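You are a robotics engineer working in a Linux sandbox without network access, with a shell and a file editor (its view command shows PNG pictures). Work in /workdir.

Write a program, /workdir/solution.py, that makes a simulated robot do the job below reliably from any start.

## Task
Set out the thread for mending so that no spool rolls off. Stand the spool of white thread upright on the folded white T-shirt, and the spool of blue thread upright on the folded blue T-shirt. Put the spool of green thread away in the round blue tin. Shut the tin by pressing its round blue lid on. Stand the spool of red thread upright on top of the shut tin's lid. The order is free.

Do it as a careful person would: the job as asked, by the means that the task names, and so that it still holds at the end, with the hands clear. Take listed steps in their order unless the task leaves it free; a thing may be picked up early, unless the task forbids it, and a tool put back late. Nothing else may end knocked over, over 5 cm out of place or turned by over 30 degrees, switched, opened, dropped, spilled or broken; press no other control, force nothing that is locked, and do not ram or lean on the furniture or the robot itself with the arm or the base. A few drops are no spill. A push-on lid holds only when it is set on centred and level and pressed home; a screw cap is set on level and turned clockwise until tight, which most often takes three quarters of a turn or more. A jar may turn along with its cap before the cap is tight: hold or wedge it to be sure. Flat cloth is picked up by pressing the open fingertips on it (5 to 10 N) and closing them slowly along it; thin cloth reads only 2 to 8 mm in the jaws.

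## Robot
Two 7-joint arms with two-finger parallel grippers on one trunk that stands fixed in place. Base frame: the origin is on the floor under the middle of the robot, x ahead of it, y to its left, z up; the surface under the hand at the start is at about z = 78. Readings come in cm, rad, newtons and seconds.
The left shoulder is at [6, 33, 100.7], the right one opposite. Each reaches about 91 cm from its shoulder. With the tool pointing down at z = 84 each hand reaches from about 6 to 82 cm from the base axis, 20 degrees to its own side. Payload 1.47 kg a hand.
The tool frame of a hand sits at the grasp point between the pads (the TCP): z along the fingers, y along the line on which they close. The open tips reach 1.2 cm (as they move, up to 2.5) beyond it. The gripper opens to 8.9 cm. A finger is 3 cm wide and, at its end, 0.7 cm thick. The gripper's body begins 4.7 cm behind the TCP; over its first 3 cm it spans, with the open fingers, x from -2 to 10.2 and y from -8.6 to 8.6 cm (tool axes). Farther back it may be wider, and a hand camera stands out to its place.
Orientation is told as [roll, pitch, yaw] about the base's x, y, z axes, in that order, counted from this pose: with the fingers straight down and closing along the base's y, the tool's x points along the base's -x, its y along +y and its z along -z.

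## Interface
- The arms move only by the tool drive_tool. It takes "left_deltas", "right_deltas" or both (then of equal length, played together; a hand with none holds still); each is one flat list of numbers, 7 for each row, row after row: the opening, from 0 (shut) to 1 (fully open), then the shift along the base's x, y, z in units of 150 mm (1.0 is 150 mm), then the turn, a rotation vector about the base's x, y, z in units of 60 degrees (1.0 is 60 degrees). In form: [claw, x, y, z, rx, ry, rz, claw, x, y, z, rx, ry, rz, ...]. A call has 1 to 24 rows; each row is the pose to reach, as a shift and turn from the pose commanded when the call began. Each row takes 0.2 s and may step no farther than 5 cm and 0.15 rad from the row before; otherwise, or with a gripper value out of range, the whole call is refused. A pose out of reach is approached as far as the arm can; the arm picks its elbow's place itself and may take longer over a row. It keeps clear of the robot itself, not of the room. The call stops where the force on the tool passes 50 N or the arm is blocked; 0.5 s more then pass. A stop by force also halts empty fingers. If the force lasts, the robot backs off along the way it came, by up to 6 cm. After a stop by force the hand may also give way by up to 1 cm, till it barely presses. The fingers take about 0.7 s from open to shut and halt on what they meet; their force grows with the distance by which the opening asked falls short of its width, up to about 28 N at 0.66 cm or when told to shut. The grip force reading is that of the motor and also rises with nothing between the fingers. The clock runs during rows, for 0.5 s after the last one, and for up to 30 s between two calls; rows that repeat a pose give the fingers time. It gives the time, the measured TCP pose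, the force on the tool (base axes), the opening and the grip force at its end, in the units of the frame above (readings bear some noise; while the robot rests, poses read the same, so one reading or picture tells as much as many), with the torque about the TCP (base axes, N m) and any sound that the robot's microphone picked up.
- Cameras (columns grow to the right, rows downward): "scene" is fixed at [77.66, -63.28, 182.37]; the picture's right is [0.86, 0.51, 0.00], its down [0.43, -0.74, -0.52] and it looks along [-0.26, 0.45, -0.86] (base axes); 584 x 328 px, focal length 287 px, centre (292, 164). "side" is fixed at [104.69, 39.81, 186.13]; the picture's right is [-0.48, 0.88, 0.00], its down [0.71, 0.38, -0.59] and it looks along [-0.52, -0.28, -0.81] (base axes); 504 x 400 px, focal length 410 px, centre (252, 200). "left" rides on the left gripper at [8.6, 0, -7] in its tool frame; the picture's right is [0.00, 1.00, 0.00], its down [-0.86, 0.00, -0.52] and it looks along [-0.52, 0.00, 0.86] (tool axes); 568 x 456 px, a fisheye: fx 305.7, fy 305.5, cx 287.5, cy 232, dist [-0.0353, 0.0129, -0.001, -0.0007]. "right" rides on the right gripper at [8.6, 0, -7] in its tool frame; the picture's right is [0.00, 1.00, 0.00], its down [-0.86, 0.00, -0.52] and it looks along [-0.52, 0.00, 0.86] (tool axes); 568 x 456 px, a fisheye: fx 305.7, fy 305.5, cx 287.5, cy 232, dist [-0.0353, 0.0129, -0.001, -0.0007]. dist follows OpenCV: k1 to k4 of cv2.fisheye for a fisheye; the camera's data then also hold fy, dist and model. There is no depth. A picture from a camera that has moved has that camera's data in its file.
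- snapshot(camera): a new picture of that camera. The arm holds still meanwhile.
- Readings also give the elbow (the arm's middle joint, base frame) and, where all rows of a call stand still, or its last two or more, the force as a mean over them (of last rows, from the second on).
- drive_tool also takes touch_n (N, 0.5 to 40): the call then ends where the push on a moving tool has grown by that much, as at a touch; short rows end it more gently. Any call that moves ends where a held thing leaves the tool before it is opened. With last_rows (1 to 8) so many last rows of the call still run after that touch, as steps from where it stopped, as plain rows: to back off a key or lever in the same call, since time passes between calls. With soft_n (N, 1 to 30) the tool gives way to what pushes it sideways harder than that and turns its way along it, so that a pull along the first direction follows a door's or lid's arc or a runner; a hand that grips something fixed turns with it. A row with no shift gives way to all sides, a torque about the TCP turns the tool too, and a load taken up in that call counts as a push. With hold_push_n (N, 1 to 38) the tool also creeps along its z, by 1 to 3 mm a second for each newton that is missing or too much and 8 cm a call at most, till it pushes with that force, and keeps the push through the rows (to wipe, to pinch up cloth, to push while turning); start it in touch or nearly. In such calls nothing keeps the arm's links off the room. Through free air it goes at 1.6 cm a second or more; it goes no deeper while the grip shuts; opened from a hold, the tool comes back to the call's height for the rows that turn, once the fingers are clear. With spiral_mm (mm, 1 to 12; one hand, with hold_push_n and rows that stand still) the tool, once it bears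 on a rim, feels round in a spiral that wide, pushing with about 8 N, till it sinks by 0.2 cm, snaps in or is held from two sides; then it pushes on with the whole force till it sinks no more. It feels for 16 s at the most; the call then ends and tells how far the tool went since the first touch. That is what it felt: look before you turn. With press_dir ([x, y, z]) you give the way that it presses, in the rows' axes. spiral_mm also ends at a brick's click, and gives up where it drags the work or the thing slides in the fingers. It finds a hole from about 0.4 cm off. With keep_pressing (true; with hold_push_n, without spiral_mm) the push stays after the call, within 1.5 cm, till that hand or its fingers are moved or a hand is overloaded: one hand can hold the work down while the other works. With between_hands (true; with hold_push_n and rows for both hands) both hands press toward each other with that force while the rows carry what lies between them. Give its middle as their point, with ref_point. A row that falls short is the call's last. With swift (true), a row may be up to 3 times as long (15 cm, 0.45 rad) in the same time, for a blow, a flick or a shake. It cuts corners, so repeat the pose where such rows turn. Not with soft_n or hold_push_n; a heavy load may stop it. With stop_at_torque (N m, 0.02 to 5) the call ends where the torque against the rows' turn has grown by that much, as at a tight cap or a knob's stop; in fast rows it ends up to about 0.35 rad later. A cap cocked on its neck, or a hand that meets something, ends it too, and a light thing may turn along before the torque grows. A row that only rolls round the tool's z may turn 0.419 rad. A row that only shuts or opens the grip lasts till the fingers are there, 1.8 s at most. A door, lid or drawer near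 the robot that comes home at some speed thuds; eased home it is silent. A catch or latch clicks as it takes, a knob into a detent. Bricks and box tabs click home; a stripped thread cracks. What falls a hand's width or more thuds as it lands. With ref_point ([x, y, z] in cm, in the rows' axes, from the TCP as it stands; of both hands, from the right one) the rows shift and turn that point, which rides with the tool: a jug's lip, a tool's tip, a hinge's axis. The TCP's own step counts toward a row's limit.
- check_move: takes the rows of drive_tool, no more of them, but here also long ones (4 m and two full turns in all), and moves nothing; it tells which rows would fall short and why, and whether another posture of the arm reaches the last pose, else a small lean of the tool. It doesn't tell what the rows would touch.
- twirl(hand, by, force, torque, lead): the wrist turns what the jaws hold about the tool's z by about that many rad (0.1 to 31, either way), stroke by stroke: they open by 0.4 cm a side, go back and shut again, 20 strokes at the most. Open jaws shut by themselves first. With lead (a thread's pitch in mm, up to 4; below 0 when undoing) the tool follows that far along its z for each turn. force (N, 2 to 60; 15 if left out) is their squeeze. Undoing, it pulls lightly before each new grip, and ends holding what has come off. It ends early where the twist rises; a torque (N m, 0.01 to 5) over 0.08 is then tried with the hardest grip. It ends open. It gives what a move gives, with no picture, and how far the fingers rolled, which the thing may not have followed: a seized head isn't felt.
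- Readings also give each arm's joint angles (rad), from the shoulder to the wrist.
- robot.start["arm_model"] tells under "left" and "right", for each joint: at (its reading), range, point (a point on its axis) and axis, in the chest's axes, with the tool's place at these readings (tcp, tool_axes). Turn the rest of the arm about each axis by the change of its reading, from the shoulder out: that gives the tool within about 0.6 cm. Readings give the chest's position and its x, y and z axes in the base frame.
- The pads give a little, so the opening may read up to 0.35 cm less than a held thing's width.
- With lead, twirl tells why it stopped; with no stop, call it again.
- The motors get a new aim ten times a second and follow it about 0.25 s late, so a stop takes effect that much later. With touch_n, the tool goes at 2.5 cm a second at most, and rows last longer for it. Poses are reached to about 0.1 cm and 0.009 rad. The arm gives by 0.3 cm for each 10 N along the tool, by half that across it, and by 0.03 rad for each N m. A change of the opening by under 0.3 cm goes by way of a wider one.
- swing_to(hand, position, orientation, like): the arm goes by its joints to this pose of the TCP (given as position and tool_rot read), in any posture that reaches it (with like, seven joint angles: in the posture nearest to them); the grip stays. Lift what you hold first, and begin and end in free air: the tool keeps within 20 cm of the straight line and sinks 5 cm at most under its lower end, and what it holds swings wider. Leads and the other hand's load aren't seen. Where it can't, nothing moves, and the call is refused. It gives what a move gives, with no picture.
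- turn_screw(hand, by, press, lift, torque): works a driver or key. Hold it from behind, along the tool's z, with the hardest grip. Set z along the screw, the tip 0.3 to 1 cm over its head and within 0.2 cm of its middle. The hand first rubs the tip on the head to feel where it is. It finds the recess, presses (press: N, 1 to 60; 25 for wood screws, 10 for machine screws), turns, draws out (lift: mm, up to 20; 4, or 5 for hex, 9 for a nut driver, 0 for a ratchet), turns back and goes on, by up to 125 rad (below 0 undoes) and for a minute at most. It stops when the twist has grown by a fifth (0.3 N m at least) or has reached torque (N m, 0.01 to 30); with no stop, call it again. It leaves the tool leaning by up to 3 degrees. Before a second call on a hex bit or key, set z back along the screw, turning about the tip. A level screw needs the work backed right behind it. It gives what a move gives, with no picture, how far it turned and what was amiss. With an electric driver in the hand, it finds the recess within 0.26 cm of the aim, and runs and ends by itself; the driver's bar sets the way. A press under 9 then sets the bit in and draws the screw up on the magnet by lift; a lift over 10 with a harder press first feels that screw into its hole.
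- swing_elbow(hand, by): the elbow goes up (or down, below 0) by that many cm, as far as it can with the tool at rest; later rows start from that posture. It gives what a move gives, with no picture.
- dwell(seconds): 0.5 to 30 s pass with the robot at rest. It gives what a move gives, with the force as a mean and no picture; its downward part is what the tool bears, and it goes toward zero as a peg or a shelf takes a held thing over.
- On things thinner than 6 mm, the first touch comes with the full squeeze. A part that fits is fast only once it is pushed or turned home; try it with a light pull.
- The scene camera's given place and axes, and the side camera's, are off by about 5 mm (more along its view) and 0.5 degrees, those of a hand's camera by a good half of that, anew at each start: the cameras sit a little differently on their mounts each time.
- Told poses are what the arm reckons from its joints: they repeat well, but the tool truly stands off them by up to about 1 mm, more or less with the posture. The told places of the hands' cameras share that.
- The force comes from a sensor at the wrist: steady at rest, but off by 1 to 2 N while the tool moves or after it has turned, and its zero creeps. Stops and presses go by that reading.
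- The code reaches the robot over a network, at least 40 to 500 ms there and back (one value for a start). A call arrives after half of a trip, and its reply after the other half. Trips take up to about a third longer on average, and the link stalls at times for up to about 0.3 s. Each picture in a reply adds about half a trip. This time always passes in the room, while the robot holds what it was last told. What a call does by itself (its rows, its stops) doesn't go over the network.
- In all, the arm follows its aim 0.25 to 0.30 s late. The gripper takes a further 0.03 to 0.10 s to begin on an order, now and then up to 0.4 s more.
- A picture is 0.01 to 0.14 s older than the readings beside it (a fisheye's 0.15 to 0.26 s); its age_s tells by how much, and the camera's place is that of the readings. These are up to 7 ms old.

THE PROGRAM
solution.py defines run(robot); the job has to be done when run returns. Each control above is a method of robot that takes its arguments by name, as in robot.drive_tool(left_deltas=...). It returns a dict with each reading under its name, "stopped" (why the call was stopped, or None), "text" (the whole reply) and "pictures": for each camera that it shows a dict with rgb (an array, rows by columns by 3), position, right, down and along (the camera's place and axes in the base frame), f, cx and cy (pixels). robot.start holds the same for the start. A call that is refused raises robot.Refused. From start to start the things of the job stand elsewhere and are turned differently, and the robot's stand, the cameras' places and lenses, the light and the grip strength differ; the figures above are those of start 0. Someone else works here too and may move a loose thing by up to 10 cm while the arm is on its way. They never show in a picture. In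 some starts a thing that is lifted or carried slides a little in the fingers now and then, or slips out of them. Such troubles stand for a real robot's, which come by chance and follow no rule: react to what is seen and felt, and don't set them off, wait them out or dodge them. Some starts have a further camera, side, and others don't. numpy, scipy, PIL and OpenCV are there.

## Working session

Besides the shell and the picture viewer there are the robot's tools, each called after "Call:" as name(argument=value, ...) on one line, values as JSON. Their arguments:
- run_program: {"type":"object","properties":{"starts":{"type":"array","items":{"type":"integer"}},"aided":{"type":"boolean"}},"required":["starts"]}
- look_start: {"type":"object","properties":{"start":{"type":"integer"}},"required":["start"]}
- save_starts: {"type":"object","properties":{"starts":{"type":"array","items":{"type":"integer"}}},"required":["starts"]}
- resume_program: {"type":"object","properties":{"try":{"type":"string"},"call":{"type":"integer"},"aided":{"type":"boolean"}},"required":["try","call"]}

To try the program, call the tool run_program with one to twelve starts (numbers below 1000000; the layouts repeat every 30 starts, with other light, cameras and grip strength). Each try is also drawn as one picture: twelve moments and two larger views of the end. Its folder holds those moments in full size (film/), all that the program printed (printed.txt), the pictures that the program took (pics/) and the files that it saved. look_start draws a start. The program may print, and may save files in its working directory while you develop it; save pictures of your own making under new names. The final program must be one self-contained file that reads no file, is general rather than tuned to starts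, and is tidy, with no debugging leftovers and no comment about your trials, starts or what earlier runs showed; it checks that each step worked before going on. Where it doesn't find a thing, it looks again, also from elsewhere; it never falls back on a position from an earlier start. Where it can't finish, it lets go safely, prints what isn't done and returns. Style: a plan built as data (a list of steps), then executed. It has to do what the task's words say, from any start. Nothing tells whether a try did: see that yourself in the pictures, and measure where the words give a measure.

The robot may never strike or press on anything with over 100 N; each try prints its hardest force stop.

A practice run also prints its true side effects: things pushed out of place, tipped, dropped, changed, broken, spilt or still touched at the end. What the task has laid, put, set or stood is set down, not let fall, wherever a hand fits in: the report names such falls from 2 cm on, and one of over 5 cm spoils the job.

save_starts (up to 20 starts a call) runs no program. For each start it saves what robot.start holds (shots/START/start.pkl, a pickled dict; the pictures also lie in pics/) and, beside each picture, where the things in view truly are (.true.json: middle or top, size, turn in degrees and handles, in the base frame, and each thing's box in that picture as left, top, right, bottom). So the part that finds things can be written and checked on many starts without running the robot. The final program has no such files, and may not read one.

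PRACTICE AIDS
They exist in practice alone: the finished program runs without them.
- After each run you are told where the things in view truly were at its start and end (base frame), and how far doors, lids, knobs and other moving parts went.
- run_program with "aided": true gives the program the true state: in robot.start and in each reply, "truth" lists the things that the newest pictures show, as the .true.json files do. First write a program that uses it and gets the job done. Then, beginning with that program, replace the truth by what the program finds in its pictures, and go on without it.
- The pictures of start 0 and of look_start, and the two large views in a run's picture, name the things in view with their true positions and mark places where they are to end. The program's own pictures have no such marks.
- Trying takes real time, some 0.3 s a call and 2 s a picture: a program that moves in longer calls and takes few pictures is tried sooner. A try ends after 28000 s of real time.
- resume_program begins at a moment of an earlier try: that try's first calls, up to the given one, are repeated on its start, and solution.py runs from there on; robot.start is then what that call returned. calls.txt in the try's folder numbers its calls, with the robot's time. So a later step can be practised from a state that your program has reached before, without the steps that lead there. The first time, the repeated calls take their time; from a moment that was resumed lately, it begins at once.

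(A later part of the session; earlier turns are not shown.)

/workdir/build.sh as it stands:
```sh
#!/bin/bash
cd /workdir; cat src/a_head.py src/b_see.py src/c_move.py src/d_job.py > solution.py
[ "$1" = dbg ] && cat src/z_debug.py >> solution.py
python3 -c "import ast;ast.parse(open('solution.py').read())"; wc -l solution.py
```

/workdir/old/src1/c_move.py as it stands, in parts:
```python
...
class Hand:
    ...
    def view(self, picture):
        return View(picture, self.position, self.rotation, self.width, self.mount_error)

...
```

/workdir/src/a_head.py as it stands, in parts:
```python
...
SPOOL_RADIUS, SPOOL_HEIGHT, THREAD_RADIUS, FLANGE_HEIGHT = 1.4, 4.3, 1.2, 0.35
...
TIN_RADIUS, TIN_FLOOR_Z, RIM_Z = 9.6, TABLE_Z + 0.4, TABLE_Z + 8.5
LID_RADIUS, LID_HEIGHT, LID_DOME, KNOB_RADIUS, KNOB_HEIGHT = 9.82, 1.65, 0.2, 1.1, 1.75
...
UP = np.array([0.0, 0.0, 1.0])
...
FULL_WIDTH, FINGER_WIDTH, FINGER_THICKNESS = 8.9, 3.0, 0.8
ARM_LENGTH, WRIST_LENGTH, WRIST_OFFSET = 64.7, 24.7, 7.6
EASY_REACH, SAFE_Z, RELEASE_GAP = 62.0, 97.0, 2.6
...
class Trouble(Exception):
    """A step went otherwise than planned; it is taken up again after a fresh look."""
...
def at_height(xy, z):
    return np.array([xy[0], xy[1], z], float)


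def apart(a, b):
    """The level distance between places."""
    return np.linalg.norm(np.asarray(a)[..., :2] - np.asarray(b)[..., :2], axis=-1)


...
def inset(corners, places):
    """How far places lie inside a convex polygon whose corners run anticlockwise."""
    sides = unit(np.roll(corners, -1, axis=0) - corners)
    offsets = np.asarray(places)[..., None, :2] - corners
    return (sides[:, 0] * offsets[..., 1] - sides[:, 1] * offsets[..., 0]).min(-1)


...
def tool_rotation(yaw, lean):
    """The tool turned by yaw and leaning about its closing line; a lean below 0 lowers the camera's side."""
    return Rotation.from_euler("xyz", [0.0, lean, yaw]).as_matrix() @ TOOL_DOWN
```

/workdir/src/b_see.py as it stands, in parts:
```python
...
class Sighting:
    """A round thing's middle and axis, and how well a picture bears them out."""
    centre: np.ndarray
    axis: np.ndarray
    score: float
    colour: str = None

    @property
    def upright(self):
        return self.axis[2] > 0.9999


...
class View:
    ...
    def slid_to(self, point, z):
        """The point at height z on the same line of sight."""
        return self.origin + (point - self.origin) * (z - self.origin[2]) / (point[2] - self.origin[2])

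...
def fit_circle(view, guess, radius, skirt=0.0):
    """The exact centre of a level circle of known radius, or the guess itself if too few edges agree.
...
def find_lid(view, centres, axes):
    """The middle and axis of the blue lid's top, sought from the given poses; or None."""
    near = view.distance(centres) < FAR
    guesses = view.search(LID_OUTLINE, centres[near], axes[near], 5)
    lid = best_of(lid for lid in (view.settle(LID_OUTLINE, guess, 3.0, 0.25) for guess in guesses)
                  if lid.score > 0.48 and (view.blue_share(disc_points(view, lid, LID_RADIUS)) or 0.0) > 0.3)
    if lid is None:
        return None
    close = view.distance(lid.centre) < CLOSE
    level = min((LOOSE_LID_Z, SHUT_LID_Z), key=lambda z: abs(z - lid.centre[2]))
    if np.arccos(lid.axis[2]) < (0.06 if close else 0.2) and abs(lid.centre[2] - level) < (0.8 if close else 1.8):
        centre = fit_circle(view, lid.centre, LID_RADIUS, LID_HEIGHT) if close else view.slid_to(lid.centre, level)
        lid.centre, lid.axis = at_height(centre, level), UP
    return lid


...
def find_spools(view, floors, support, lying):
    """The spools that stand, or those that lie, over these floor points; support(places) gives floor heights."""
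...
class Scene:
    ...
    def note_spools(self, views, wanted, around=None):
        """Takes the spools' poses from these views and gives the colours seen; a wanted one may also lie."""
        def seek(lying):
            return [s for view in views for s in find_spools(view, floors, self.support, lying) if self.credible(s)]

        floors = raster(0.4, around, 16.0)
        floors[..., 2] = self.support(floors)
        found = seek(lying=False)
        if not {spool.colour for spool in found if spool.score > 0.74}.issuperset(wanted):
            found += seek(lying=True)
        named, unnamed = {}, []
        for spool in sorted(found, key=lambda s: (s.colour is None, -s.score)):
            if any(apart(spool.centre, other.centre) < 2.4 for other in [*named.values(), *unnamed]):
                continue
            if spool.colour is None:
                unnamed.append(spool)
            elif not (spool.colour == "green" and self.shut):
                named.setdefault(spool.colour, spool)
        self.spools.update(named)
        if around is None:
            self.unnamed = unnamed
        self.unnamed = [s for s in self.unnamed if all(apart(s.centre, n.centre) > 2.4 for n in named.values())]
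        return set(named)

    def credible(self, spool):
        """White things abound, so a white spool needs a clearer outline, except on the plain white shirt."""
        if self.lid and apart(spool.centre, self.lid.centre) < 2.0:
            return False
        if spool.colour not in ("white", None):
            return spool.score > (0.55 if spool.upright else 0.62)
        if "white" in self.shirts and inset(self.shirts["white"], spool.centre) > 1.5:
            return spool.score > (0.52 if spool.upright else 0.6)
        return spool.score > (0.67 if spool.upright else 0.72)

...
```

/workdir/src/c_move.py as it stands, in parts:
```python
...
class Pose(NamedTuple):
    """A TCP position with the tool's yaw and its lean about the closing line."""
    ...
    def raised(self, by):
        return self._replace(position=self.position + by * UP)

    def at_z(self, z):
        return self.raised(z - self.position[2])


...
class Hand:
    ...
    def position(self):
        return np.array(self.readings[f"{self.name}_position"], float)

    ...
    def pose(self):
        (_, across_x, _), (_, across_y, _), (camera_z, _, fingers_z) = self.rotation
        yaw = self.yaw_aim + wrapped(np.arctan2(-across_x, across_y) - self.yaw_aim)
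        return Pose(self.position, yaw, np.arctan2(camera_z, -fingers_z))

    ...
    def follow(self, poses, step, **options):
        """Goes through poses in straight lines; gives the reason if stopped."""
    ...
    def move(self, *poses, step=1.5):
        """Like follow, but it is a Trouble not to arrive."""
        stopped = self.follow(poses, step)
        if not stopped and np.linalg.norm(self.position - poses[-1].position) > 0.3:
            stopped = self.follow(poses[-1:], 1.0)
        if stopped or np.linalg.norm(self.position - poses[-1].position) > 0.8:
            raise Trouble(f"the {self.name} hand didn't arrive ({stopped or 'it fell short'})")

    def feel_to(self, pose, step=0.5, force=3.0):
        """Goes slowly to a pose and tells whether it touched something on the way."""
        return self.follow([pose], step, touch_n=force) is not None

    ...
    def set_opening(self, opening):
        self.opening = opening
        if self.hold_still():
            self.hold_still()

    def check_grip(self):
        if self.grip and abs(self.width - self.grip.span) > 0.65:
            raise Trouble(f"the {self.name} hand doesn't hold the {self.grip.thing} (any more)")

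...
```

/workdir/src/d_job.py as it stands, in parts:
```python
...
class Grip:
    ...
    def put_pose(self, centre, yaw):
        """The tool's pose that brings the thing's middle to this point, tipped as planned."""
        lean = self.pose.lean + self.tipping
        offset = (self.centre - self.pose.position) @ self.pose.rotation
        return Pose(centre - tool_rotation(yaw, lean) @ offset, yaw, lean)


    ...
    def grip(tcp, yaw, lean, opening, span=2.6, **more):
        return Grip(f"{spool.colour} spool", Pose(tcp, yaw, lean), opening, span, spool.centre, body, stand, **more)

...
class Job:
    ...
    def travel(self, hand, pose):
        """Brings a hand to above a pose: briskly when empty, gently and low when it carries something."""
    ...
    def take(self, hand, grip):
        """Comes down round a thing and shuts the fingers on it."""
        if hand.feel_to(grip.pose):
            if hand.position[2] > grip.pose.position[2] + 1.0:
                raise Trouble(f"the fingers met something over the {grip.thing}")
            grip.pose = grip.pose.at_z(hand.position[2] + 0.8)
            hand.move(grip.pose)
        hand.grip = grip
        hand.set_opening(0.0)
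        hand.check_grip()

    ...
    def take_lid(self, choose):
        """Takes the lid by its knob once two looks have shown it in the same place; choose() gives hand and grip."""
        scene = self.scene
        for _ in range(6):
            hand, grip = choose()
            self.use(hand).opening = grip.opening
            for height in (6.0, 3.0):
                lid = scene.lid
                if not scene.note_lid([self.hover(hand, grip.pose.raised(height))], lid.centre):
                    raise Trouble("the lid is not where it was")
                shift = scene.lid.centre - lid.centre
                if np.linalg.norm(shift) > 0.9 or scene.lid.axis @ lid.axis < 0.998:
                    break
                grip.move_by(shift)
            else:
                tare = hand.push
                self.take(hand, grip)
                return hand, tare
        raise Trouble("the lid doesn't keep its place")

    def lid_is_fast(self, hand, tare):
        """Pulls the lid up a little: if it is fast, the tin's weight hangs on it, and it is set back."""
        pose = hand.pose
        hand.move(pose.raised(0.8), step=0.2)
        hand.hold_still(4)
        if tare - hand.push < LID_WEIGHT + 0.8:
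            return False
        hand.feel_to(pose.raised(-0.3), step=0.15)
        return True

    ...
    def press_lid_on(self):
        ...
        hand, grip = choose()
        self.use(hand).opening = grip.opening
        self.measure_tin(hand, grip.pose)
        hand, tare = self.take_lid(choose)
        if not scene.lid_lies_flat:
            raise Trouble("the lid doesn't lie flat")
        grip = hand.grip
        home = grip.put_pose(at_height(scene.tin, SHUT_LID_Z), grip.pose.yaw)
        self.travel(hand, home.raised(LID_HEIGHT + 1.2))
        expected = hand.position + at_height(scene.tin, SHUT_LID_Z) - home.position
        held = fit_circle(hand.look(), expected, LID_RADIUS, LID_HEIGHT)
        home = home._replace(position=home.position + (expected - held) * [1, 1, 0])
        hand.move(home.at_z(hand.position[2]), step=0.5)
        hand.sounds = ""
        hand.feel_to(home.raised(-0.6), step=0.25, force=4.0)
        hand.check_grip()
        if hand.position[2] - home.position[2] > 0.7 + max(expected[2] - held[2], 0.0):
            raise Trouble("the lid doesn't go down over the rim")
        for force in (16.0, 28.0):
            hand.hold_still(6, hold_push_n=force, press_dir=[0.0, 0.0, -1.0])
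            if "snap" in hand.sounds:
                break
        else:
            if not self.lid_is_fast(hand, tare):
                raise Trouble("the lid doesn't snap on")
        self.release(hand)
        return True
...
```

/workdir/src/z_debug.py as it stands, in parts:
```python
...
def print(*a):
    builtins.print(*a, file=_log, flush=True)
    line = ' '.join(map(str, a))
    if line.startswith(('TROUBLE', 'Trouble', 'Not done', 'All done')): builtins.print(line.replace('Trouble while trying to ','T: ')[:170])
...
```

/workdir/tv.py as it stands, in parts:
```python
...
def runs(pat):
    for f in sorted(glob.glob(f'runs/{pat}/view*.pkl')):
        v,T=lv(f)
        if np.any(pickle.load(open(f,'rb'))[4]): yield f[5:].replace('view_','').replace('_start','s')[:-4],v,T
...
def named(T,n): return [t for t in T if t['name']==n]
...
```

View /workdir/v/m.png

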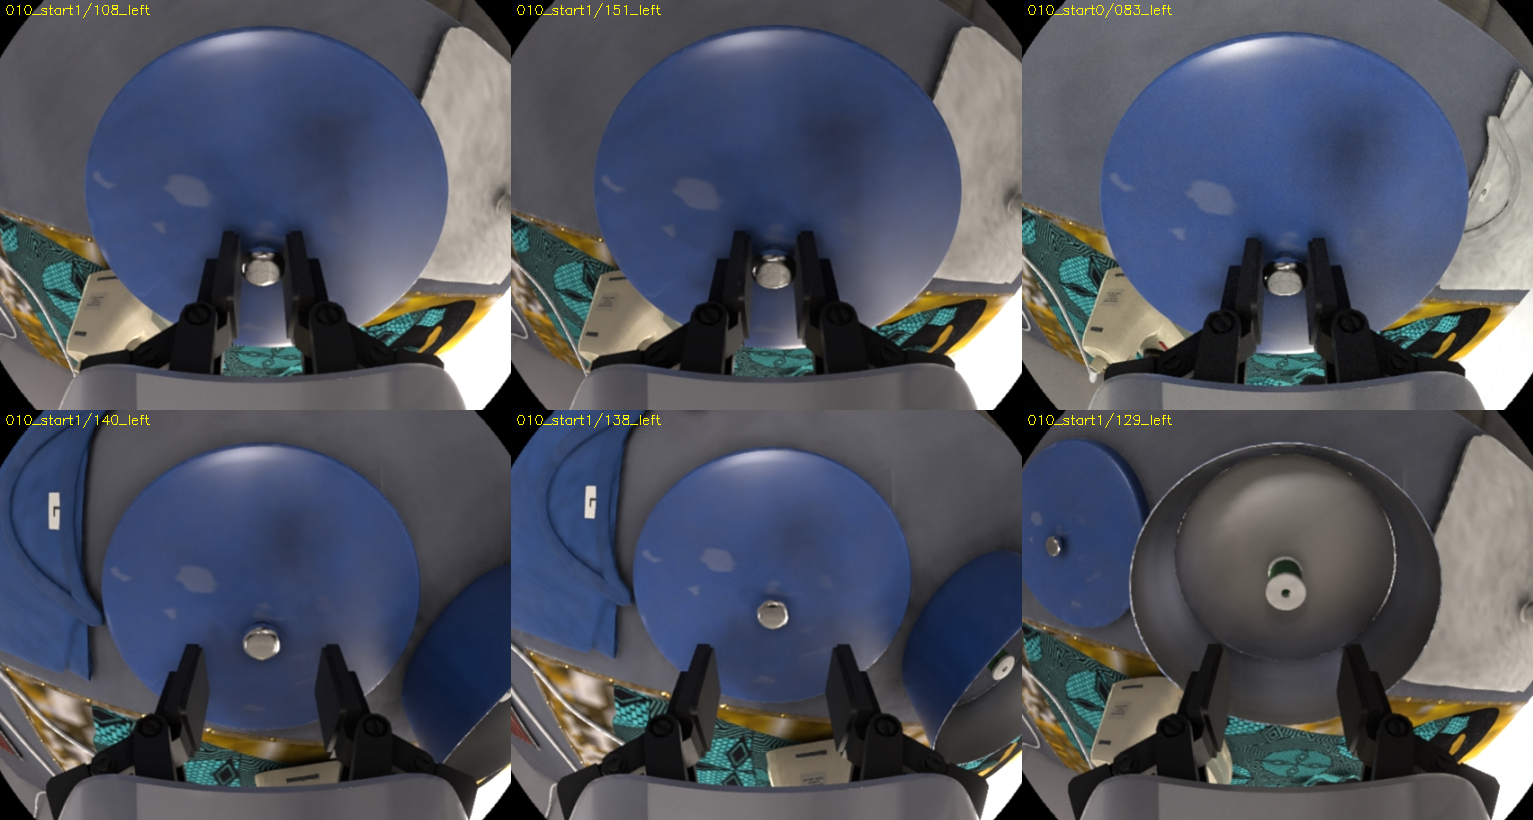

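```bash
cd /workdir && cat t6.py; python3 t6.py runs/00[2-9]*/log.txt runs/010*/log.txt 2>&1 | cut -c1-200 | tail -50
```

```text
import re,sys,glob,numpy as np
# prints, for each log, the held thing's offset from the TCP call by call
for f in sys.argv[1:]:
    L=open(f).read().split('\n'); print('==',f)
    last=None;out=[]
    for i,l in enumerate(L):
        m=re.match(r'\s+#(\d+) ([lr]) t([\d.]+) n(\d+) (\[.*?\]) (\[.*?\]) F (\[.*?\]) w ([\d.]+)',l)
        if not m: continue
        p=np.array(eval(m[5])); w=float(m[8])
        if 'left the tool' in l: out.append('#%s LEFT %s'%(m[1],L[i+1].strip()))
        if 1.5<w<3.2 and L[i+1].strip().startswith('TRUE'):
            c=[(n,np.array(eval(a)),t) for n,a,t in re.findall(r'(\w+)(\[.*?\])/(\w+)',L[i+1]) if n in('spool','lid')]
            if not c: continue
            n,a,t=min(c,key=lambda x:np.linalg.norm(x[1]-p)); d=a-p
            if last is None or abs(d[2]-last)>0.25: out.append('#%s%s %s %s/%s w%s'%(m[1],m[2],n,np.round(d,1),t,w))
            last=d[2]
        if w>4: last=None
    print('\n'.join(out))
#66r spool [ 1.6  1.  -1.2]/60 w2.71
#82r spool [ 0.1  0.  -2.2]/0 w2.76
#86r spool [ 0.1  1.8 -1.3]/60 w2.76
#103l spool [ 0.1  0.  -2.1]/0 w2.71
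#108l spool [ 1.8 -0.1 -1.1]/60 w2.71
== runs/008_start1/log.txt
#16l spool [ 0.2 -0.1 -2.1]/0 w2.72
#21l spool [ 1.6  0.8 -1.2]/60 w2.72
#39r spool [ 0.1 -0.3 -2.2]/0 w2.72
#43r spool [ 1.6  0.9 -1.3]/60 w2.72
#59r spool [ 0.1 -0.1 -2.1]/0 w2.72
#61r spool [-0.  -0.2 -2.6]/0 w2.72
#63r spool [ 0.1  2.2 -1.4]/60 w2.72
#81l spool [ 0.   0.  -2.2]/0 w2.77
#85l spool [ 1.8 -0.4 -1.1]/60 w2.77
== runs/008_start2/log.txt

== runs/009_start0/log.txt
#11l spool [ 0.1 -0.  -0.7]/0 w2.71
#30r spool [-0.   0.  -0.7]/0 w2.76
#49l spool [ 0.1 -0.  -0.8]/0 w2.68
== runs/009_start1/log.txt
#11l spool [ 0.   0.  -0.7]/0 w2.72
#13l spool [-1.3 -1.4 -3.7]/10 w2.77
#35r spool [-0.  -0.1 -0.8]/0 w2.77
== runs/010_start0/log.txt
#11l spool [ 0.1 -0.1 -0.8]/0 w2.71
#36r spool [ 0.   0.  -0.7]/0 w2.76
#55l spool [ 0.2 -0.  -0.8]/0 w2.68
#81l lid [ 0.2  0.1 -2.7]/0 w2.11
#101l spool [ 0.2 -0.  -0.8]/0 w2.71
#131l spool [ 0.2  0.2 -0.7]/0 w2.71
#162l spool [ 0.2  0.3 -0.8]/0 w2.71
#193l spool [ 0.2  0.1 -0.8]/1 w2.71
== runs/010_start1/log.txt
#11l spool [ 0.2  0.  -0.7]/0 w2.77
#30r spool [ 0.  -0.  -0.7]/0 w2.72
#49l spool [ 0.1  0.  -0.8]/0 w2.72
#87 LEFT TRUE lid[50.9, -9.5, 79.7]/0
#106l lid [ 0.1  0.  -2.7]/0 w2.07
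#107l lid [ 0.   0.1 -3.1]/2 w2.07
#112l lid [ 0.   0.1 -2.8]/5 w2.07
#149l lid [ 0.   0.1 -2.7]/0 w2.07
#169r spool [ 0.  -0.1 -0.8]/0 w2.77
== runs/010_start2/log.txt
#99r spool [ 0.1  0.1 -0.8]/1 w2.68
#119l spool [ 0.   0.  -0.7]/0 w2.76
#145l lid [ 0.2  0.1 -2.7]/0 w2.12
#165r spool [ 0.   0.  -0.8]/1 w2.72
#187l spool [ 0.1  0.  -0.9]/0 w2.72
```

```bash
cd /workdir && python3 t6.py runs/00[2-7]*/log.txt 2>&1 | grep -v '/60' | cut -c1-100 | awk '{printf "%s | ", $0; if (/^==/) printf "\n"}' | sed 's/| == /\n== /g' | cut -c1-520 | grep -v '^$' | tail -60
```

```text
== runs/006_start2/log.txt | 
#16l spool [ 0.3  0.1 -2.1]/0 w2.76 | #39r spool [ 0.  -0.  -2.1]/0 w2.72 | #62l spool [ 0.3 -0.  -2.2]/0 w2.72 | #86l lid [ 0.3  0.1 -2.8]/0 w2.12 | #109l spool [ 0.3  0.3 -2.1]/0 w2.72 
== runs/006_start3/log.txt | 
#16l spool [ 0.   0.  -2.1]/0 w2.75 | #39r spool [ 0.1 -0.  -2.1]/0 w2.73 | #79l lid [ 0.   0.  -2.7]/1 w2.12 | #102l spool [ 0.1  0.  -2.1]/0 w2.73 
== runs/006_start4/log.txt | 
#16l spool [ 0.   0.  -2.1]/0 w2.74 | #39r spool [ 0.1 -0.1 -2.1]/0 w2.77 | #62l spool [ 0.1 -0.  -2.2]/0 w2.77 | #86l lid [-0.  -0.  -2.7]/0 w2.05 | #109l spool [ 0.2 -0.1 -2.1]/0 w2.74 
== runs/006_start5/log.txt | 
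#16l spool [-0.1  0.  -2.1]/0 w2.76 | #39r spool [ 0.2 -0.1 -2.1]/0 w2.71 | #41r spool [ 0.2 -0.2 -2.4]/0 w2.71 | #62l spool [ 0.2  0.1 -2.2]/1 w2.76 | #89r lid [ 0.2 -0.1 -2.8]/0 w2.12 | #113l spool [ 0.2  0.1 -2.2]/0 w2.76 
== runs/006_start6/log.txt | 
#16l spool [ 0.3  0.2 -2.1]/0 w2.71 | #39r spool [-0.1  0.  -2. ]/1 w2.71 | #63l spool [ 0.1  0.1 -2.1]/0 w2.71 | #88l lid [ 0.   0.1 -2.8]/1 w2.11 | #111l spool [ 0.3  0.  -2.1]/1 w2.71 
== runs/006_start7/log.txt | 
#32r spool [ 0.2 -0.3 -2.2]/0 w2.77 | #55l spool [ 0.1  0.  -2.1]/0 w2.71 | #79l lid [ 0.1  0.  -2.8]/0 w2.05 | #102l spool [ 0.2 -0.1 -2.1]/0 w2.71 
== runs/006_start8/log.txt | 
 
== runs/006_start9/log.txt | 
#16l spool [ 0.   0.  -2.1]/0 w2.72 | #39r spool [ 0.2 -0.  -2.1]/0 w2.72 | #62l spool [ 0.2 -0.  -2.1]/0 w2.76 | #85l lid [-0.1 -0.  -2.7]/0 w2.11 | #109l spool [ 0.1  0.  -2.1]/0 w2.76 
== runs/007_start0/log.txt | 
#16r spool [ 0.  -0.  -2.1]/0 w2.76 | #33l spool [ 0.2 -0.1 -2.1]/0 w2.76 | #36l spool [ 0.6  0.9 -1.8]/23 w2.76 | #50r spool [ 0.1  0.  -2.3]/0 w2.76 | #67l spool [ 0.1  0.1 -2.1]/0 w2.71 
== runs/007_start4/log.txt | 
#16r spool [ 0.2 -0.1 -2.1]/0 w2.77 | #18r spool [-0.2  0.3 -3.9]/0 w2.77 | #33l spool [ 0.1 -0.1 -2.1]/0 w2.74 | #50r spool [-0.1  0.  -2.1]/0 w2.77 | #52r spool [ 0.3 -0.3 -3.9]/0 w2.77 | #53 LEFT TRUE spool[45.9, -11.9, 81.1]/92 | #63l spool [ 0.3 -0.  -2.1]/0 w2.74 | #67l spool [ 1.1  0.  -1.9]/22 w2.74 
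== runs/007_start5/log.txt | 
#27r spool [ 0.2  0.  -2.1]/1 w2.76 | #29 LEFT TRUE spool[68.6, -22.2, 79.4]/91 | #36r spool [ 0.2 -0.1 -2.2]/0 w2.71 | #53l spool [ 0.1  0.  -2.1]/0 w2.76 | #56l spool [-0.  1. -2.]/23 w2.71 
== runs/007_start9/log.txt | 
#16l spool [ 0.1 -0.  -2.1]/0 w2.76 | #20l spool [ 0.9  0.2 -1.9]/23 w2.76 | #35r spool [-0.1  0.1 -2.2]/0 w2.76 | #50r spool [ 0.3  0.  -2.1]/0 w2.72 | #53 LEFT TROUBLE blue Trouble("the right hand didn't arrive (stopped in row 1 (right hand): the held | #63l spool [ 0.2 -0.  -2. ]/0 w2.72 | #66l spool [ 0.1  1.  -1.8]/23 w2.72 | 
```

```bash
cd /workdir && cat > ts9.py <<'E'
exec(open('tv.py').read())
for name,v,T in runs(sys.argv[1]):
    L=named(T,'lid'); Ti=named(T,'sewing tin')
    if L and 1.9<v.width<2.3 and apart(v.tcp,L[0]['centre'])<1:
        c=np.array(L[0]['centre']); e=v.tcp-2.75*UP
        f=fit_circle(v,e,LID_RADIUS,LID_HEIGHT)
        print(name,'INHAND fit-tcp(tool)',(f-e)@v.rotation,'true',(c-0.05*UP-e)@v.rotation,L[0].get('tilt'),'fit-true',(f-c)@v.rotation)
    elif L and v.width>4 and apart(v.tcp,L[0]['centre'])<1 and v.tcp[2]<L[0]['centre'][2]+10:
        c=np.array(L[0]['centre']); f=fit_circle(v,c,LID_RADIUS,LID_HEIGHT)
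        print(name,'   lid h%.0f'%(v.tcp[2]-c[2]),'fit-true',(f-c)@v.rotation)
    elif Ti and L and apart(L[0]['centre'],Ti[0]['centre'])>5 and apart(v.tcp,Ti[0]['centre'])<1.2 and v.tcp[2]<94:
        c=at_height(Ti[0]['centre'],RIM_Z); f=fit_circle(v,c,TIN_RADIUS)
        print(name,'   tin h%.0f'%(v.tcp[2]-c[2]),'fit-true',(f-c)@v.rotation)
E
python3 ts9.py '006*' | cut -c1-140; python3 ts9.py '010*' | cut -c1-140
```

```text
006s2/065_left    tin h6 fit-true [ 0.19 -0.07  0.12]
006s2/071_left    tin h5 fit-true [ 0.19 -0.07  0.12]
006s2/080_left    tin h6 fit-true [ 0.23 -0.06  0.15]
006s2/083_left    lid h8 fit-true [ 0.24 -0.09  0.11]
006s2/088_left INHAND fit-tcp(tool) [ 0.04 -0.05  0.09] true [-0.16  0.04 -0.01] 0 fit-true [ 0.2  -0.1   0.15]
006s2/095_left    lid h8 fit-true [ 0.32 -0.1   0.15]
006s3/073_left    tin h6 fit-true [0.05 0.07 0.07]
006s3/076_left    lid h8 fit-true [-0.    0.03  0.16]
006s3/081_left INHAND fit-tcp(tool) [0.08 0.11 0.22] true [0.02 0.03 0.04] 1 fit-true [0.06 0.09 0.23]
006s3/088_left    lid h8 fit-true [0.08 0.03 0.15]
006s4/065_left    tin h6 fit-true [ 0.07  0.02 -0.01]
006s4/071_left    tin h5 fit-true [0.09 0.03 0.03]
006s4/080_left    tin h6 fit-true [ 0.07  0.06 -0.04]
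006s4/083_left    lid h8 fit-true [ 0.07 -0.01 -0.01]
006s4/088_left INHAND fit-tcp(tool) [0.16 0.2  0.26] true [-0.01  0.04  0.18] 1 fit-true [0.17 0.16 0.13]
006s4/095_left    lid h8 fit-true [0.11 0.02 0.1 ]
006s5/065_left    tin h6 fit-true [ 0.06 -0.12  0.06]
006s5/071_left    tin h5 fit-true [ 0.11 -0.13 -0.02]
006s5/080_right    tin h6 fit-true [ 0.18 -0.04  0.04]
006s5/087_right    lid h8 fit-true [ 0.15 -0.08  0.09]
006s5/092_right INHAND fit-tcp(tool) [-0.06  0.01  0.16] true [-0.25  0.02  0.12] 0 fit-true [ 0.19 -0.01  0.09]
006s5/099_right    lid h8 fit-true [ 0.22 -0.12  0.12]
006s6/066_left    tin h6 fit-true [ 0.12 -0.12  0.  ]
006s6/072_left    tin h5 fit-true [ 0.13 -0.16  0.02]
006s6/082_left    tin h6 fit-true [ 0.1  -0.13  0.03]
006s6/085_left    lid h8 fit-true [ 0.09 -0.11  0.06]
006s6/090_left INHAND fit-tcp(tool) [0.09 0.07 0.06] true [-0.05  0.12 -0.01] 1 fit-true [ 0.13 -0.05  0.12]
006s6/097_left    lid h8 fit-true [ 0.07 -0.16 -0.01]
006s7/058_left    tin h6 fit-true [ 0.09  0.02 -0.03]
006s7/064_left    tin h5 fit-true [0.1  0.05 0.06]
006s7/073_left    tin h6 fit-true [0.1  0.04 0.01]
006s7/076_left    lid h8 fit-true [0.1  0.01 0.06]
006s7/081_left INHAND fit-tcp(tool) [0.06 0.03 0.18] true [-0.09 -0.03  0.1 ] 0 fit-true [0.16 0.07 0.13]
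006s7/088_left    lid h8 fit-true [ 0.16 -0.03  0.09]
006s9/065_left    tin h6 fit-true [ 0.04  0.07 -0.01]
006s9/071_left    tin h5 fit-true [0.03 0.06 0.04]
006s9/080_left    tin h6 fit-true [ 0.05  0.04 -0.03]
006s9/083_left    lid h8 fit-true [-0.02 -0.01 -0.02]
006s9/088_left INHAND fit-tcp(tool) [0.16 0.08 0.09] true [ 0.06 -0.    0.07] 1 fit-true [0.09 0.09 0.07]
006s9/095_left    lid h8 fit-true [0.05 0.05 0.07]
010s0/058_left    tin h6 fit-true [0.09 0.04 0.11]
010s0/064_left    tin h3 fit-true [0.15 0.03 0.17]
010s0/073_left    tin h6 fit-true [0.09 0.03 0.11]
010s0/076_left    lid h9 fit-true [ 0.08 -0.    0.17]
010s0/078_left    lid h6 fit-true [0.18 0.03 0.23]
010s0/083_left INHAND fit-tcp(tool) [0.01 0.03 0.25] true [-0.19  0.03  0.05] 0 fit-true [ 0.21 -0.    0.25]
010s1/052_left    tin h6 fit-true [0.08 0.04 0.09]
010s1/058_left    tin h3 fit-true [0.09 0.02 0.1 ]
010s1/067_left    tin h6 fit-true [0.06 0.04 0.06]
010s1/070_left    lid h9 fit-true [ 0.07 -0.02  0.1 ]
010s1/072_left    lid h6 fit-true [0.1  0.01 0.1 ]
010s1/074_left    lid h9 fit-true [ 0.07 -0.01  0.1 ]
010s1/076_left    lid h9 fit-true [ 0.08 -0.    0.11]
010s1/078_left    lid h6 fit-true [ 0.09 -0.01  0.09]
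010s1/080_left    lid h9 fit-true [ 0.07 -0.03  0.07]
010s1/082_left    lid h9 fit-true [ 0.06 -0.01  0.11]
010s1/084_left    lid h6 fit-true [ 0.04 -0.03  0.07]
010s1/098_left    tin h6 fit-true [0.07 0.04 0.05]
010s1/101_left    lid h9 fit-true [0.03 0.06 0.11]
010s1/103_left    lid h6 fit-true [0.08 0.02 0.12]
010s1/108_left INHAND fit-tcp(tool) [-0.14  0.41  0.5 ] true [-0.15  0.05  0.37] 2 fit-true [0.02 0.37 0.18]
010s1/129_left    tin h6 fit-true [ 0.07 -0.03  0.04]
010s1/132_left    lid h9 fit-true [ 0.06 -0.05  0.08]
010s1/134_left    lid h6 fit-true [ 0.05 -0.06  0.09]
010s1/136_left    lid h9 fit-true [ 0.07 -0.05  0.06]
010s1/138_left    lid h9 fit-true [ 0.04 -0.05  0.08]
010s1/140_left    lid h6 fit-true [ 0.07 -0.06  0.08]
010s1/142_left    lid h9 fit-true [ 0.07 -0.04  0.1 ]
010s1/144_left    lid h9 fit-true [ 0.06 -0.05  0.09]
010s1/146_left    lid h6 fit-true [ 0.07 -0.05  0.08]
010s1/151_left INHAND fit-tcp(tool) [-0.14  0.32  0.14] true [-0.07  0.04  0.2 ] 3 fit-true [-0.07  0.29 -0.01]
010s2/122_left    tin h6 fit-true [ 0.21 -0.06  0.07]
010s2/128_left    tin h3 fit-true [ 0.19 -0.05  0.08]
010s2/137_left    tin h6 fit-true [ 0.19 -0.05  0.08]
010s2/140_left    lid h9 fit-true [ 0.24 -0.08  0.06]
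010s2/142_left    lid h6 fit-true [ 0.21 -0.06  0.05]
010s2/147_left INHAND fit-tcp(tool) [ 0.09 -0.02  0.15] true [-0.17  0.05  0.02] 0 fit-true [ 0.26 -0.07  0.18]
```

```bash
cd /workdir && python3 - <<'E'
p='src/b_see.py'; s=open(p).read()
s=s.replace("""    if np.arccos(lid.axis[2]) < (0.06 if close else 0.2) and abs(lid.centre[2] - level) < (0.8 if close else 1.8):
        centre = fit_circle(view, lid.centre, LID_RADIUS, LID_HEIGHT) if close else view.slid_to(lid.centre, level)
""","""    if np.arccos(lid.axis[2]) < 0.2 and abs(lid.centre[2] - level) < (1.0 if close else 1.8):
        centre = fit_circle(view, lid.centre, LID_RADIUS, LID_HEIGHT) if close else view.slid_to(lid.centre, level)
""")
s=s.replace("""            return [s for view in views for s in find_spools(view, floors, self.support, lying) if self.credible(s)]
""","""            return [spool for view in views for spool in find_spools(view, floors, self.support, lying)
                    if self.credible(view, spool)]
""")
s=s.replace("if spool.score > 0.74}.issuperset","if spool.score > 0.8}.issuperset")
a=s.index("    def credible(self"); b=s.index("    @property\n    def lid_lies_flat")
s=s[:a]+'''    def credible(self, view, spool):
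        """Whether a sighting is clear enough. One whose thread is hidden is named only by a known spool's place."""
        if self.tin_hides(view, spool.centre + SPOOL_RADIUS * UP):
            return False
        if self.lid and apart(spool.centre, self.lid.centre) < 2.0:
            return False
        if self.tin_hides(view, spool.centre - SPOOL_RADIUS * UP):
            spool.colour = None
        for colour, known in self.spools.items():
            if apart(known.centre, spool.centre) < 1.2 and known.upright == spool.upright:
                spool.colour = spool.colour or colour
                return spool.score > 0.56
        if spool.colour not in ("white", None):
            return spool.score > 0.68
        on_white_shirt = "white" in self.shirts and inset(self.shirts["white"], spool.centre) > 1.5
        return spool.score > (0.58 if on_white_shirt else 0.74)

    def tin_hides(self, view, point):
        if self.tin is None or point[2] > RIM_Z:
            return False
        return (apart(view.slid_to(point, RIM_Z), self.tin) < TIN_RADIUS) != (apart(point, self.tin) < TIN_RADIUS)

'''+s[b:]
open(p,'w').write(s)

p='src/d_job.py'; s=open(p).read()
s=s.replace("""        offset = (self.centre - self.pose.position) @ self.pose.rotation
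        return Pose(centre - tool_rotation(yaw, lean) @ offset, yaw, lean)""","""        offset = (self.centre - self.pose.position) @ self.pose.rotation * [1.0, 0.0, 1.0]
        return Pose(centre - tool_rotation(yaw, lean) @ offset, yaw, lean)""")
s=s.replace("""            grip.pose = grip.pose.at_z(hand.position[2] + 0.8)
            hand.move(grip.pose)
        hand.grip = grip
        hand.set_opening(0.0)
""","""            hand.move(hand.pose.raised(0.6))
        hand.grip = grip
        hand.set_opening(0.0)
        grip.pose = hand.pose
""")
s=s.replace("scene.lid.axis @ lid.axis < 0.998","scene.lid.axis @ lid.axis < 0.985")
s=s.replace("""        pose = hand.pose
        hand.move(pose.raised(0.8), step=0.2)
""","""        pose = hand.pose
        hand.follow([pose.raised(0.8 + ARM_GIVE * max(hand.push - tare, 0.0))], step=0.2)
""")
a=s.index("        expected = hand.position + at_height(scene.tin"); b=s.index("        for force in (16.0, 28.0):")
s=s[:a]+'''        hand.sounds = ""
        touched = hand.feel_to(home.raised(-0.6), step=0.25, force=4.0)
        hand.check_grip()
        if not touched or hand.position[2] > home.position[2] + 1.25:
            raise Trouble("the lid doesn't settle on the rim")
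'''+s[b:]
s=s.replace("""        self.travel(hand, home.raised(LID_HEIGHT + 1.2))
""","""        self.travel(hand, home.raised(LID_HEIGHT + 1.6))
""")
open(p,'w').write(s)
p='src/a_head.py'; s=open(p).read()
s=s.replace("ARM_LENGTH, WRIST_LENGTH, WRIST_OFFSET = 64.7, 24.7, 7.6","ARM_LENGTH, WRIST_LENGTH, WRIST_OFFSET, ARM_GIVE = 64.7, 24.7, 7.6, 0.04")
open(p,'w').write(s)
E
grep -n "fit_circle" src/*.py; ./build.sh dbg
```

```text
src/b_see.py:194:def fit_circle(view, guess, radius, skirt=0.0):
src/b_see.py:245:        tin.centre = at_height(fit_circle(view, tin.centre, TIN_RADIUS), RIM_Z)
src/b_see.py:260:        centre = fit_circle(view, lid.centre, LID_RADIUS, LID_HEIGHT) if close else view.slid_to(lid.centre, level)
1433 solution.py
```

Call:
run_program(starts=[0,1,2,3,4,5], aided=true)

```text
start 0: the program ran to its end; ended at 258 s after 121 calls; force stops 0; side effects: none; picture: runs/011_start0/film.png
truly, at the start (base frame, cm): thread spool middle [43.3, 23.7, 80.1], turned -167.0 degrees; folded t-shirt middle [51.1, 48.1, 79.0], turned -176.0 degrees; thread spool middle [39.3, -11.3, 80.1], turned -57.0 degrees; folded t-shirt middle [49.6, -39.3, 79.0], turned -178.0 degrees; thread spool middle [38.8, 7.6, 80.1], turned 83.0 degrees; sewing tin middle [56.0, 12.5, 82.2], turned -90.0 degrees; thread spool middle [38.1, -2.4, 80.1], turned 10.0 degrees; lid middle [56.0, -9.5, 79.7], turned -90.0 degrees
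truly, at the end (base frame, cm): thread spool middle [51.0, 47.1, 82.2], turned 148.0 degrees; folded t-shirt middle [51.1, 48.1, 79.0], turned -176.0 degrees; thread spool middle [49.1, -39.1, 82.2], turned -40.0 degrees; folded t-shirt middle [49.6, -39.3, 79.0], turned -178.0 degrees; thread spool middle [56.3, 12.5, 80.5], turned 99.0 degrees; sewing tin middle [56.2, 12.4, 82.2], turned -90.0 degrees; thread spool middle [60.1, 12.4, 89.1], turned 38.0 degrees; lid middle [56.2, 12.4, 86.8], turned -90.0 degrees
truly, parts that move: iron's heat dial turns from 0 (shut) to 270 (open) degrees: 0 at the start, 0 to 0 on the way, 0 at the end; iron's steam burst button slides from 0 (shut) to 3 (open) mm: -0 at the start, -0 to -0 on the way, -0 at the end; iron's spray button slides from 0 (shut) to 3 (open) mm: -0 at the start, -0 to -0 on the way, -0 at the end; iron's steam slider slides from 0 (shut) to 8 (open) mm: 0 at the start, 0 to 0 on the way, 0 at the end; iron's filler flap turns from 0 (shut) to 100 (open) degrees: -0 at the start, -0 to -0 on the way, -0 at the end
All done.

start 1: the program ran to its end; ended at 248 s after 115 calls; force stops 0; side effects: none; picture: runs/011_start1/film.png
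truly, at the start (base frame, cm): thread spool middle [33.5, 17.9, 80.1], turned 120.0 degrees; folded t-shirt middle [46.5, 41.0, 79.0], turned 0.0 degrees; thread spool middle [36.1, -10.6, 80.1], turned 12.0 degrees; folded t-shirt middle [46.0, -38.0, 79.0], turned 0.0 degrees; thread spool middle [36.1, 0.7, 80.1], turned -32.0 degrees; sewing tin middle [51.0, 12.5, 82.2], turned -90.0 degrees; thread spool middle [37.2, -17.5, 80.1], turned -165.0 degrees; lid middle [51.0, -9.5, 79.7], turned -90.0 degrees
truly, at the end (base frame, cm): thread spool middle [47.0, 41.0, 82.2], turned 160.0 degrees; folded t-shirt middle [46.5, 41.0, 79.0], turned 0.0 degrees; thread spool middle [45.9, -38.0, 82.2], turned -33.0 degrees; folded t-shirt middle [46.0, -38.0, 79.0], turned 0.0 degrees; thread spool middle [51.1, 12.4, 80.5], turned -14.0 degrees; sewing tin middle [51.1, 12.5, 82.2], turned -90.0 degrees; thread spool middle [54.8, 12.6, 89.1], turned -80.0 degrees; lid middle [51.1, 12.5, 86.8], turned -90.0 degrees
truly, parts that move: iron's heat dial turns from 0 (shut) to 270 (open) degrees: 0 at the start, 0 to 0 on the way, 0 at the end; iron's steam burst button slides from 0 (shut) to 3 (open) mm: -0 at the start, -0 to -0 on the way, -0 at the end; iron's spray button slides from 0 (shut) to 3 (open) mm: -0 at the start, -0 to -0 on the way, -0 at the end; iron's steam slider slides from 0 (shut) to 8 (open) mm: 0 at the start, 0 to 0 on the way, 0 at the end; iron's filler flap turns from 0 (shut) to 100 (open) degrees: -0 at the start, -0 to -0 on the way, -0 at the end
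All done.

start 2: the program ran to its end; ended at 538 s after 226 calls; force stops 0; side effects: none; picture: runs/011_start2/film.png
truly, at the start (base frame, cm): thread spool middle [43.1, 15.5, 80.1], turned -99.0 degrees; folded t-shirt middle [51.5, 41.0, 79.0], turned 0.0 degrees; thread spool middle [39.1, -12.5, 80.1], turned 146.0 degrees; folded t-shirt middle [51.1, -43.9, 79.0], turned -2.0 degrees; thread spool middle [42.2, 2.4, 80.1], turned -9.0 degrees; sewing tin middle [56.0, 12.5, 82.2], turned -90.0 degrees; thread spool middle [42.8, -22.3, 80.1], turned 21.0 degrees; lid middle [56.0, -9.5, 79.7], turned -90.0 degrees
truly, at the end (base frame, cm): thread spool middle [51.2, 40.3, 82.2], turned -65.0 degrees; folded t-shirt middle [51.5, 41.0, 79.0], turned 0.0 degrees; thread spool middle [50.2, -43.2, 82.2], turned 101.0 degrees; folded t-shirt middle [51.1, -43.9, 79.0], turned -2.0 degrees; thread spool middle [56.1, 12.4, 80.5], turned 9.0 degrees; sewing tin middle [56.2, 12.4, 82.2], turned -90.0 degrees; thread spool middle [52.3, 12.4, 89.1], turned 102.0 degrees; lid middle [56.2, 12.4, 86.8], turned -90.0 degrees
truly, parts that move: iron's heat dial turns from 0 (shut) to 270 (open) degrees: 0 at the start, 0 to 0 on the way, 0 at the end; iron's steam burst button slides from 0 (shut) to 3 (open) mm: -0 at the start, -0 to -0 on the way, -0 at the end; iron's spray button slides from 0 (shut) to 3 (open) mm: -0 at the start, -0 to -0 on the way, -0 at the end; iron's filler flap turns from 0 (shut) to 100 (open) degrees: -0 at the start, -0 to -0 on the way, -0 at the end; iron's steam slider slides from 0 (shut) to 8 (open) mm: 0 at the start, 0 to 0 on the way, 0 at the end
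T: stand the white spool on the white shirt: the white spool doesn't keep its place
T: stand the white spool on the white shirt: the white spool doesn't keep its place
All done.

start 3: the program ran to its end; ended at 279 s after 131 calls; force stops 0; side effects: none; picture: runs/011_start3/film.png
truly, at the start (base frame, cm): thread spool middle [46.4, 26.7, 80.1], turned -79.0 degrees; folded t-shirt middle [51.2, 49.6, 79.0], turned -91.0 degrees; thread spool middle [42.2, -7.8, 80.1], turned 113.0 degrees; folded t-shirt middle [51.0, -38.0, 79.0], turned 0.0 degrees; thread spool middle [40.7, -0.5, 80.1], turned -44.0 degrees; sewing tin middle [56.0, 12.5, 82.2], turned -90.0 degrees; thread spool middle [41.8, 20.4, 80.1], turned 96.0 degrees; lid middle [56.0, -9.5, 79.7], turned -90.0 degrees
truly, at the end (base frame, cm): thread spool middle [51.0, 50.0, 82.2], turned -148.0 degrees; folded t-shirt middle [51.2, 49.6, 79.0], turned -91.0 degrees; thread spool middle [50.0, -37.9, 82.2], turned 72.0 degrees; folded t-shirt middle [51.0, -38.0, 79.0], turned 0.0 degrees; thread spool middle [57.2, 17.8, 80.5], turned -17.0 degrees; sewing tin middle [57.2, 17.8, 82.2], turned -88.0 degrees; thread spool middle [60.2, 17.7, 89.1], turned 99.0 degrees; lid middle [57.2, 17.8, 86.8], turned -90.0 degrees
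truly, parts that move: iron's heat dial turns from 0 (shut) to 270 (open) degrees: 0 at the start, 0 to 0 on the way, 0 at the end; iron's steam burst button slides from 0 (shut) to 3 (open) mm: -0 at the start, -0 to -0 on the way, -0 at the end; iron's spray button slides from 0 (shut) to 3 (open) mm: -0 at the start, -0 to -0 on the way, -0 at the end; iron's steam slider slides from 0 (shut) to 8 (open) mm: 0 at the start, 0 to 0 on the way, 0 at the end; iron's filler flap turns from 0 (shut) to 100 (open) degrees: -0 at the start, -0 to -0 on the way, -0 at the end
T: stand the white spool on the white shirt: the fingers met something over the white spool
All done.

start 4: the program ran to its end; ended at 243 s after 114 calls; force stops 0; side effects: none; picture: runs/011_start4/film.png
truly, at the start (base frame, cm): thread spool middle [35.0, 11.4, 80.1], turned 100.0 degrees; folded t-shirt middle [46.5, 41.0, 79.0], turned 0.0 degrees; thread spool middle [33.5, -11.7, 80.1], turned 39.0 degrees; folded t-shirt middle [46.0, -38.0, 79.0], turned 0.0 degrees; thread spool middle [35.0, 3.7, 80.1], turned -24.0 degrees; sewing tin middle [51.0, 12.5, 82.2], turned -90.0 degrees; thread spool middle [33.5, -3.6, 80.1], turned -19.0 degrees; lid middle [51.0, -9.5, 79.7], turned -90.0 degrees
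truly, at the end (base frame, cm): thread spool middle [46.0, 39.9, 82.2], turned 146.0 degrees; folded t-shirt middle [46.5, 41.0, 79.0], turned 0.0 degrees; thread spool middle [45.9, -38.0, 82.2], turned -2.0 degrees; folded t-shirt middle [46.0, -38.0, 79.0], turned 0.0 degrees; thread spool middle [51.2, 12.4, 80.5], turned -3.0 degrees; sewing tin middle [51.2, 12.5, 82.2], turned -90.0 degrees; thread spool middle [54.9, 12.4, 89.1], turned 7.0 degrees; lid middle [51.2, 12.5, 86.8], turned -90.0 degrees
truly, parts that move: iron's heat dial turns from 0 (shut) to 270 (open) degrees: 0 at the start, 0 to 0 on the way, 0 at the end; iron's steam burst button slides from 0 (shut) to 3 (open) mm: -0 at the start, -0 to -0 on the way, -0 at the end; iron's spray button slides from 0 (shut) to 3 (open) mm: -0 at the start, -0 to -0 on the way, -0 at the end; iron's steam slider slides from 0 (shut) to 8 (open) mm: 0 at the start, 0 to 0 on the way, 0 at the end; iron's filler flap turns from 0 (shut) to 100 (open) degrees: -0 at the start, -0 to -0 on the way, -0 at the end
All done.

start 5: the program ran to its end; ended at 246 s after 123 calls; force stops 0; side effects: none; picture: runs/011_start5/film.png
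truly, at the start (base frame, cm): thread spool middle [39.6, 18.2, 80.1], turned 174.0 degrees; folded t-shirt middle [49.5, 49.8, 79.0], turned 169.0 degrees; thread spool middle [39.5, -16.0, 80.1], turned 145.0 degrees; folded t-shirt middle [51.0, -38.0, 79.0], turned 0.0 degrees; thread spool middle [41.2, 1.2, 80.1], turned 139.0 degrees; sewing tin middle [56.0, 12.5, 82.2], turned -90.0 degrees; thread spool middle [38.3, -6.2, 80.1], turned 22.0 degrees; lid middle [56.0, -9.5, 79.7], turned -90.0 degrees
truly, at the end (base frame, cm): thread spool middle [48.9, 48.9, 82.2], turned -149.0 degrees; folded t-shirt middle [49.5, 49.8, 79.0], turned 169.0 degrees; thread spool middle [50.1, -38.1, 82.2], turned 111.0 degrees; folded t-shirt middle [51.0, -38.0, 79.0], turned 0.0 degrees; thread spool middle [56.0, 12.3, 80.5], turned 162.0 degrees; sewing tin middle [56.2, 12.4, 82.2], turned -90.0 degrees; thread spool middle [59.8, 12.3, 89.1], turned 51.0 degrees; lid middle [56.2, 12.4, 86.8], turned -89.0 degrees
truly, parts that move: iron's heat dial turns from 0 (shut) to 270 (open) degrees: 0 at the start, 0 to 0 on the way, 0 at the end; iron's steam burst button slides from 0 (shut) to 3 (open) mm: -0 at the start, -0 to -0 on the way, -0 at the end; iron's spray button slides from 0 (shut) to 3 (open) mm: -0 at the start, -0 to -0 on the way, -0 at the end; iron's steam slider slides from 0 (shut) to 8 (open) mm: 0 at the start, 0 to 0 on the way, 0 at the end; iron's filler flap turns from 0 (shut) to 100 (open) degrees: -0 at the start, -0 to -0 on the way, -0 at the end
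All done.
```

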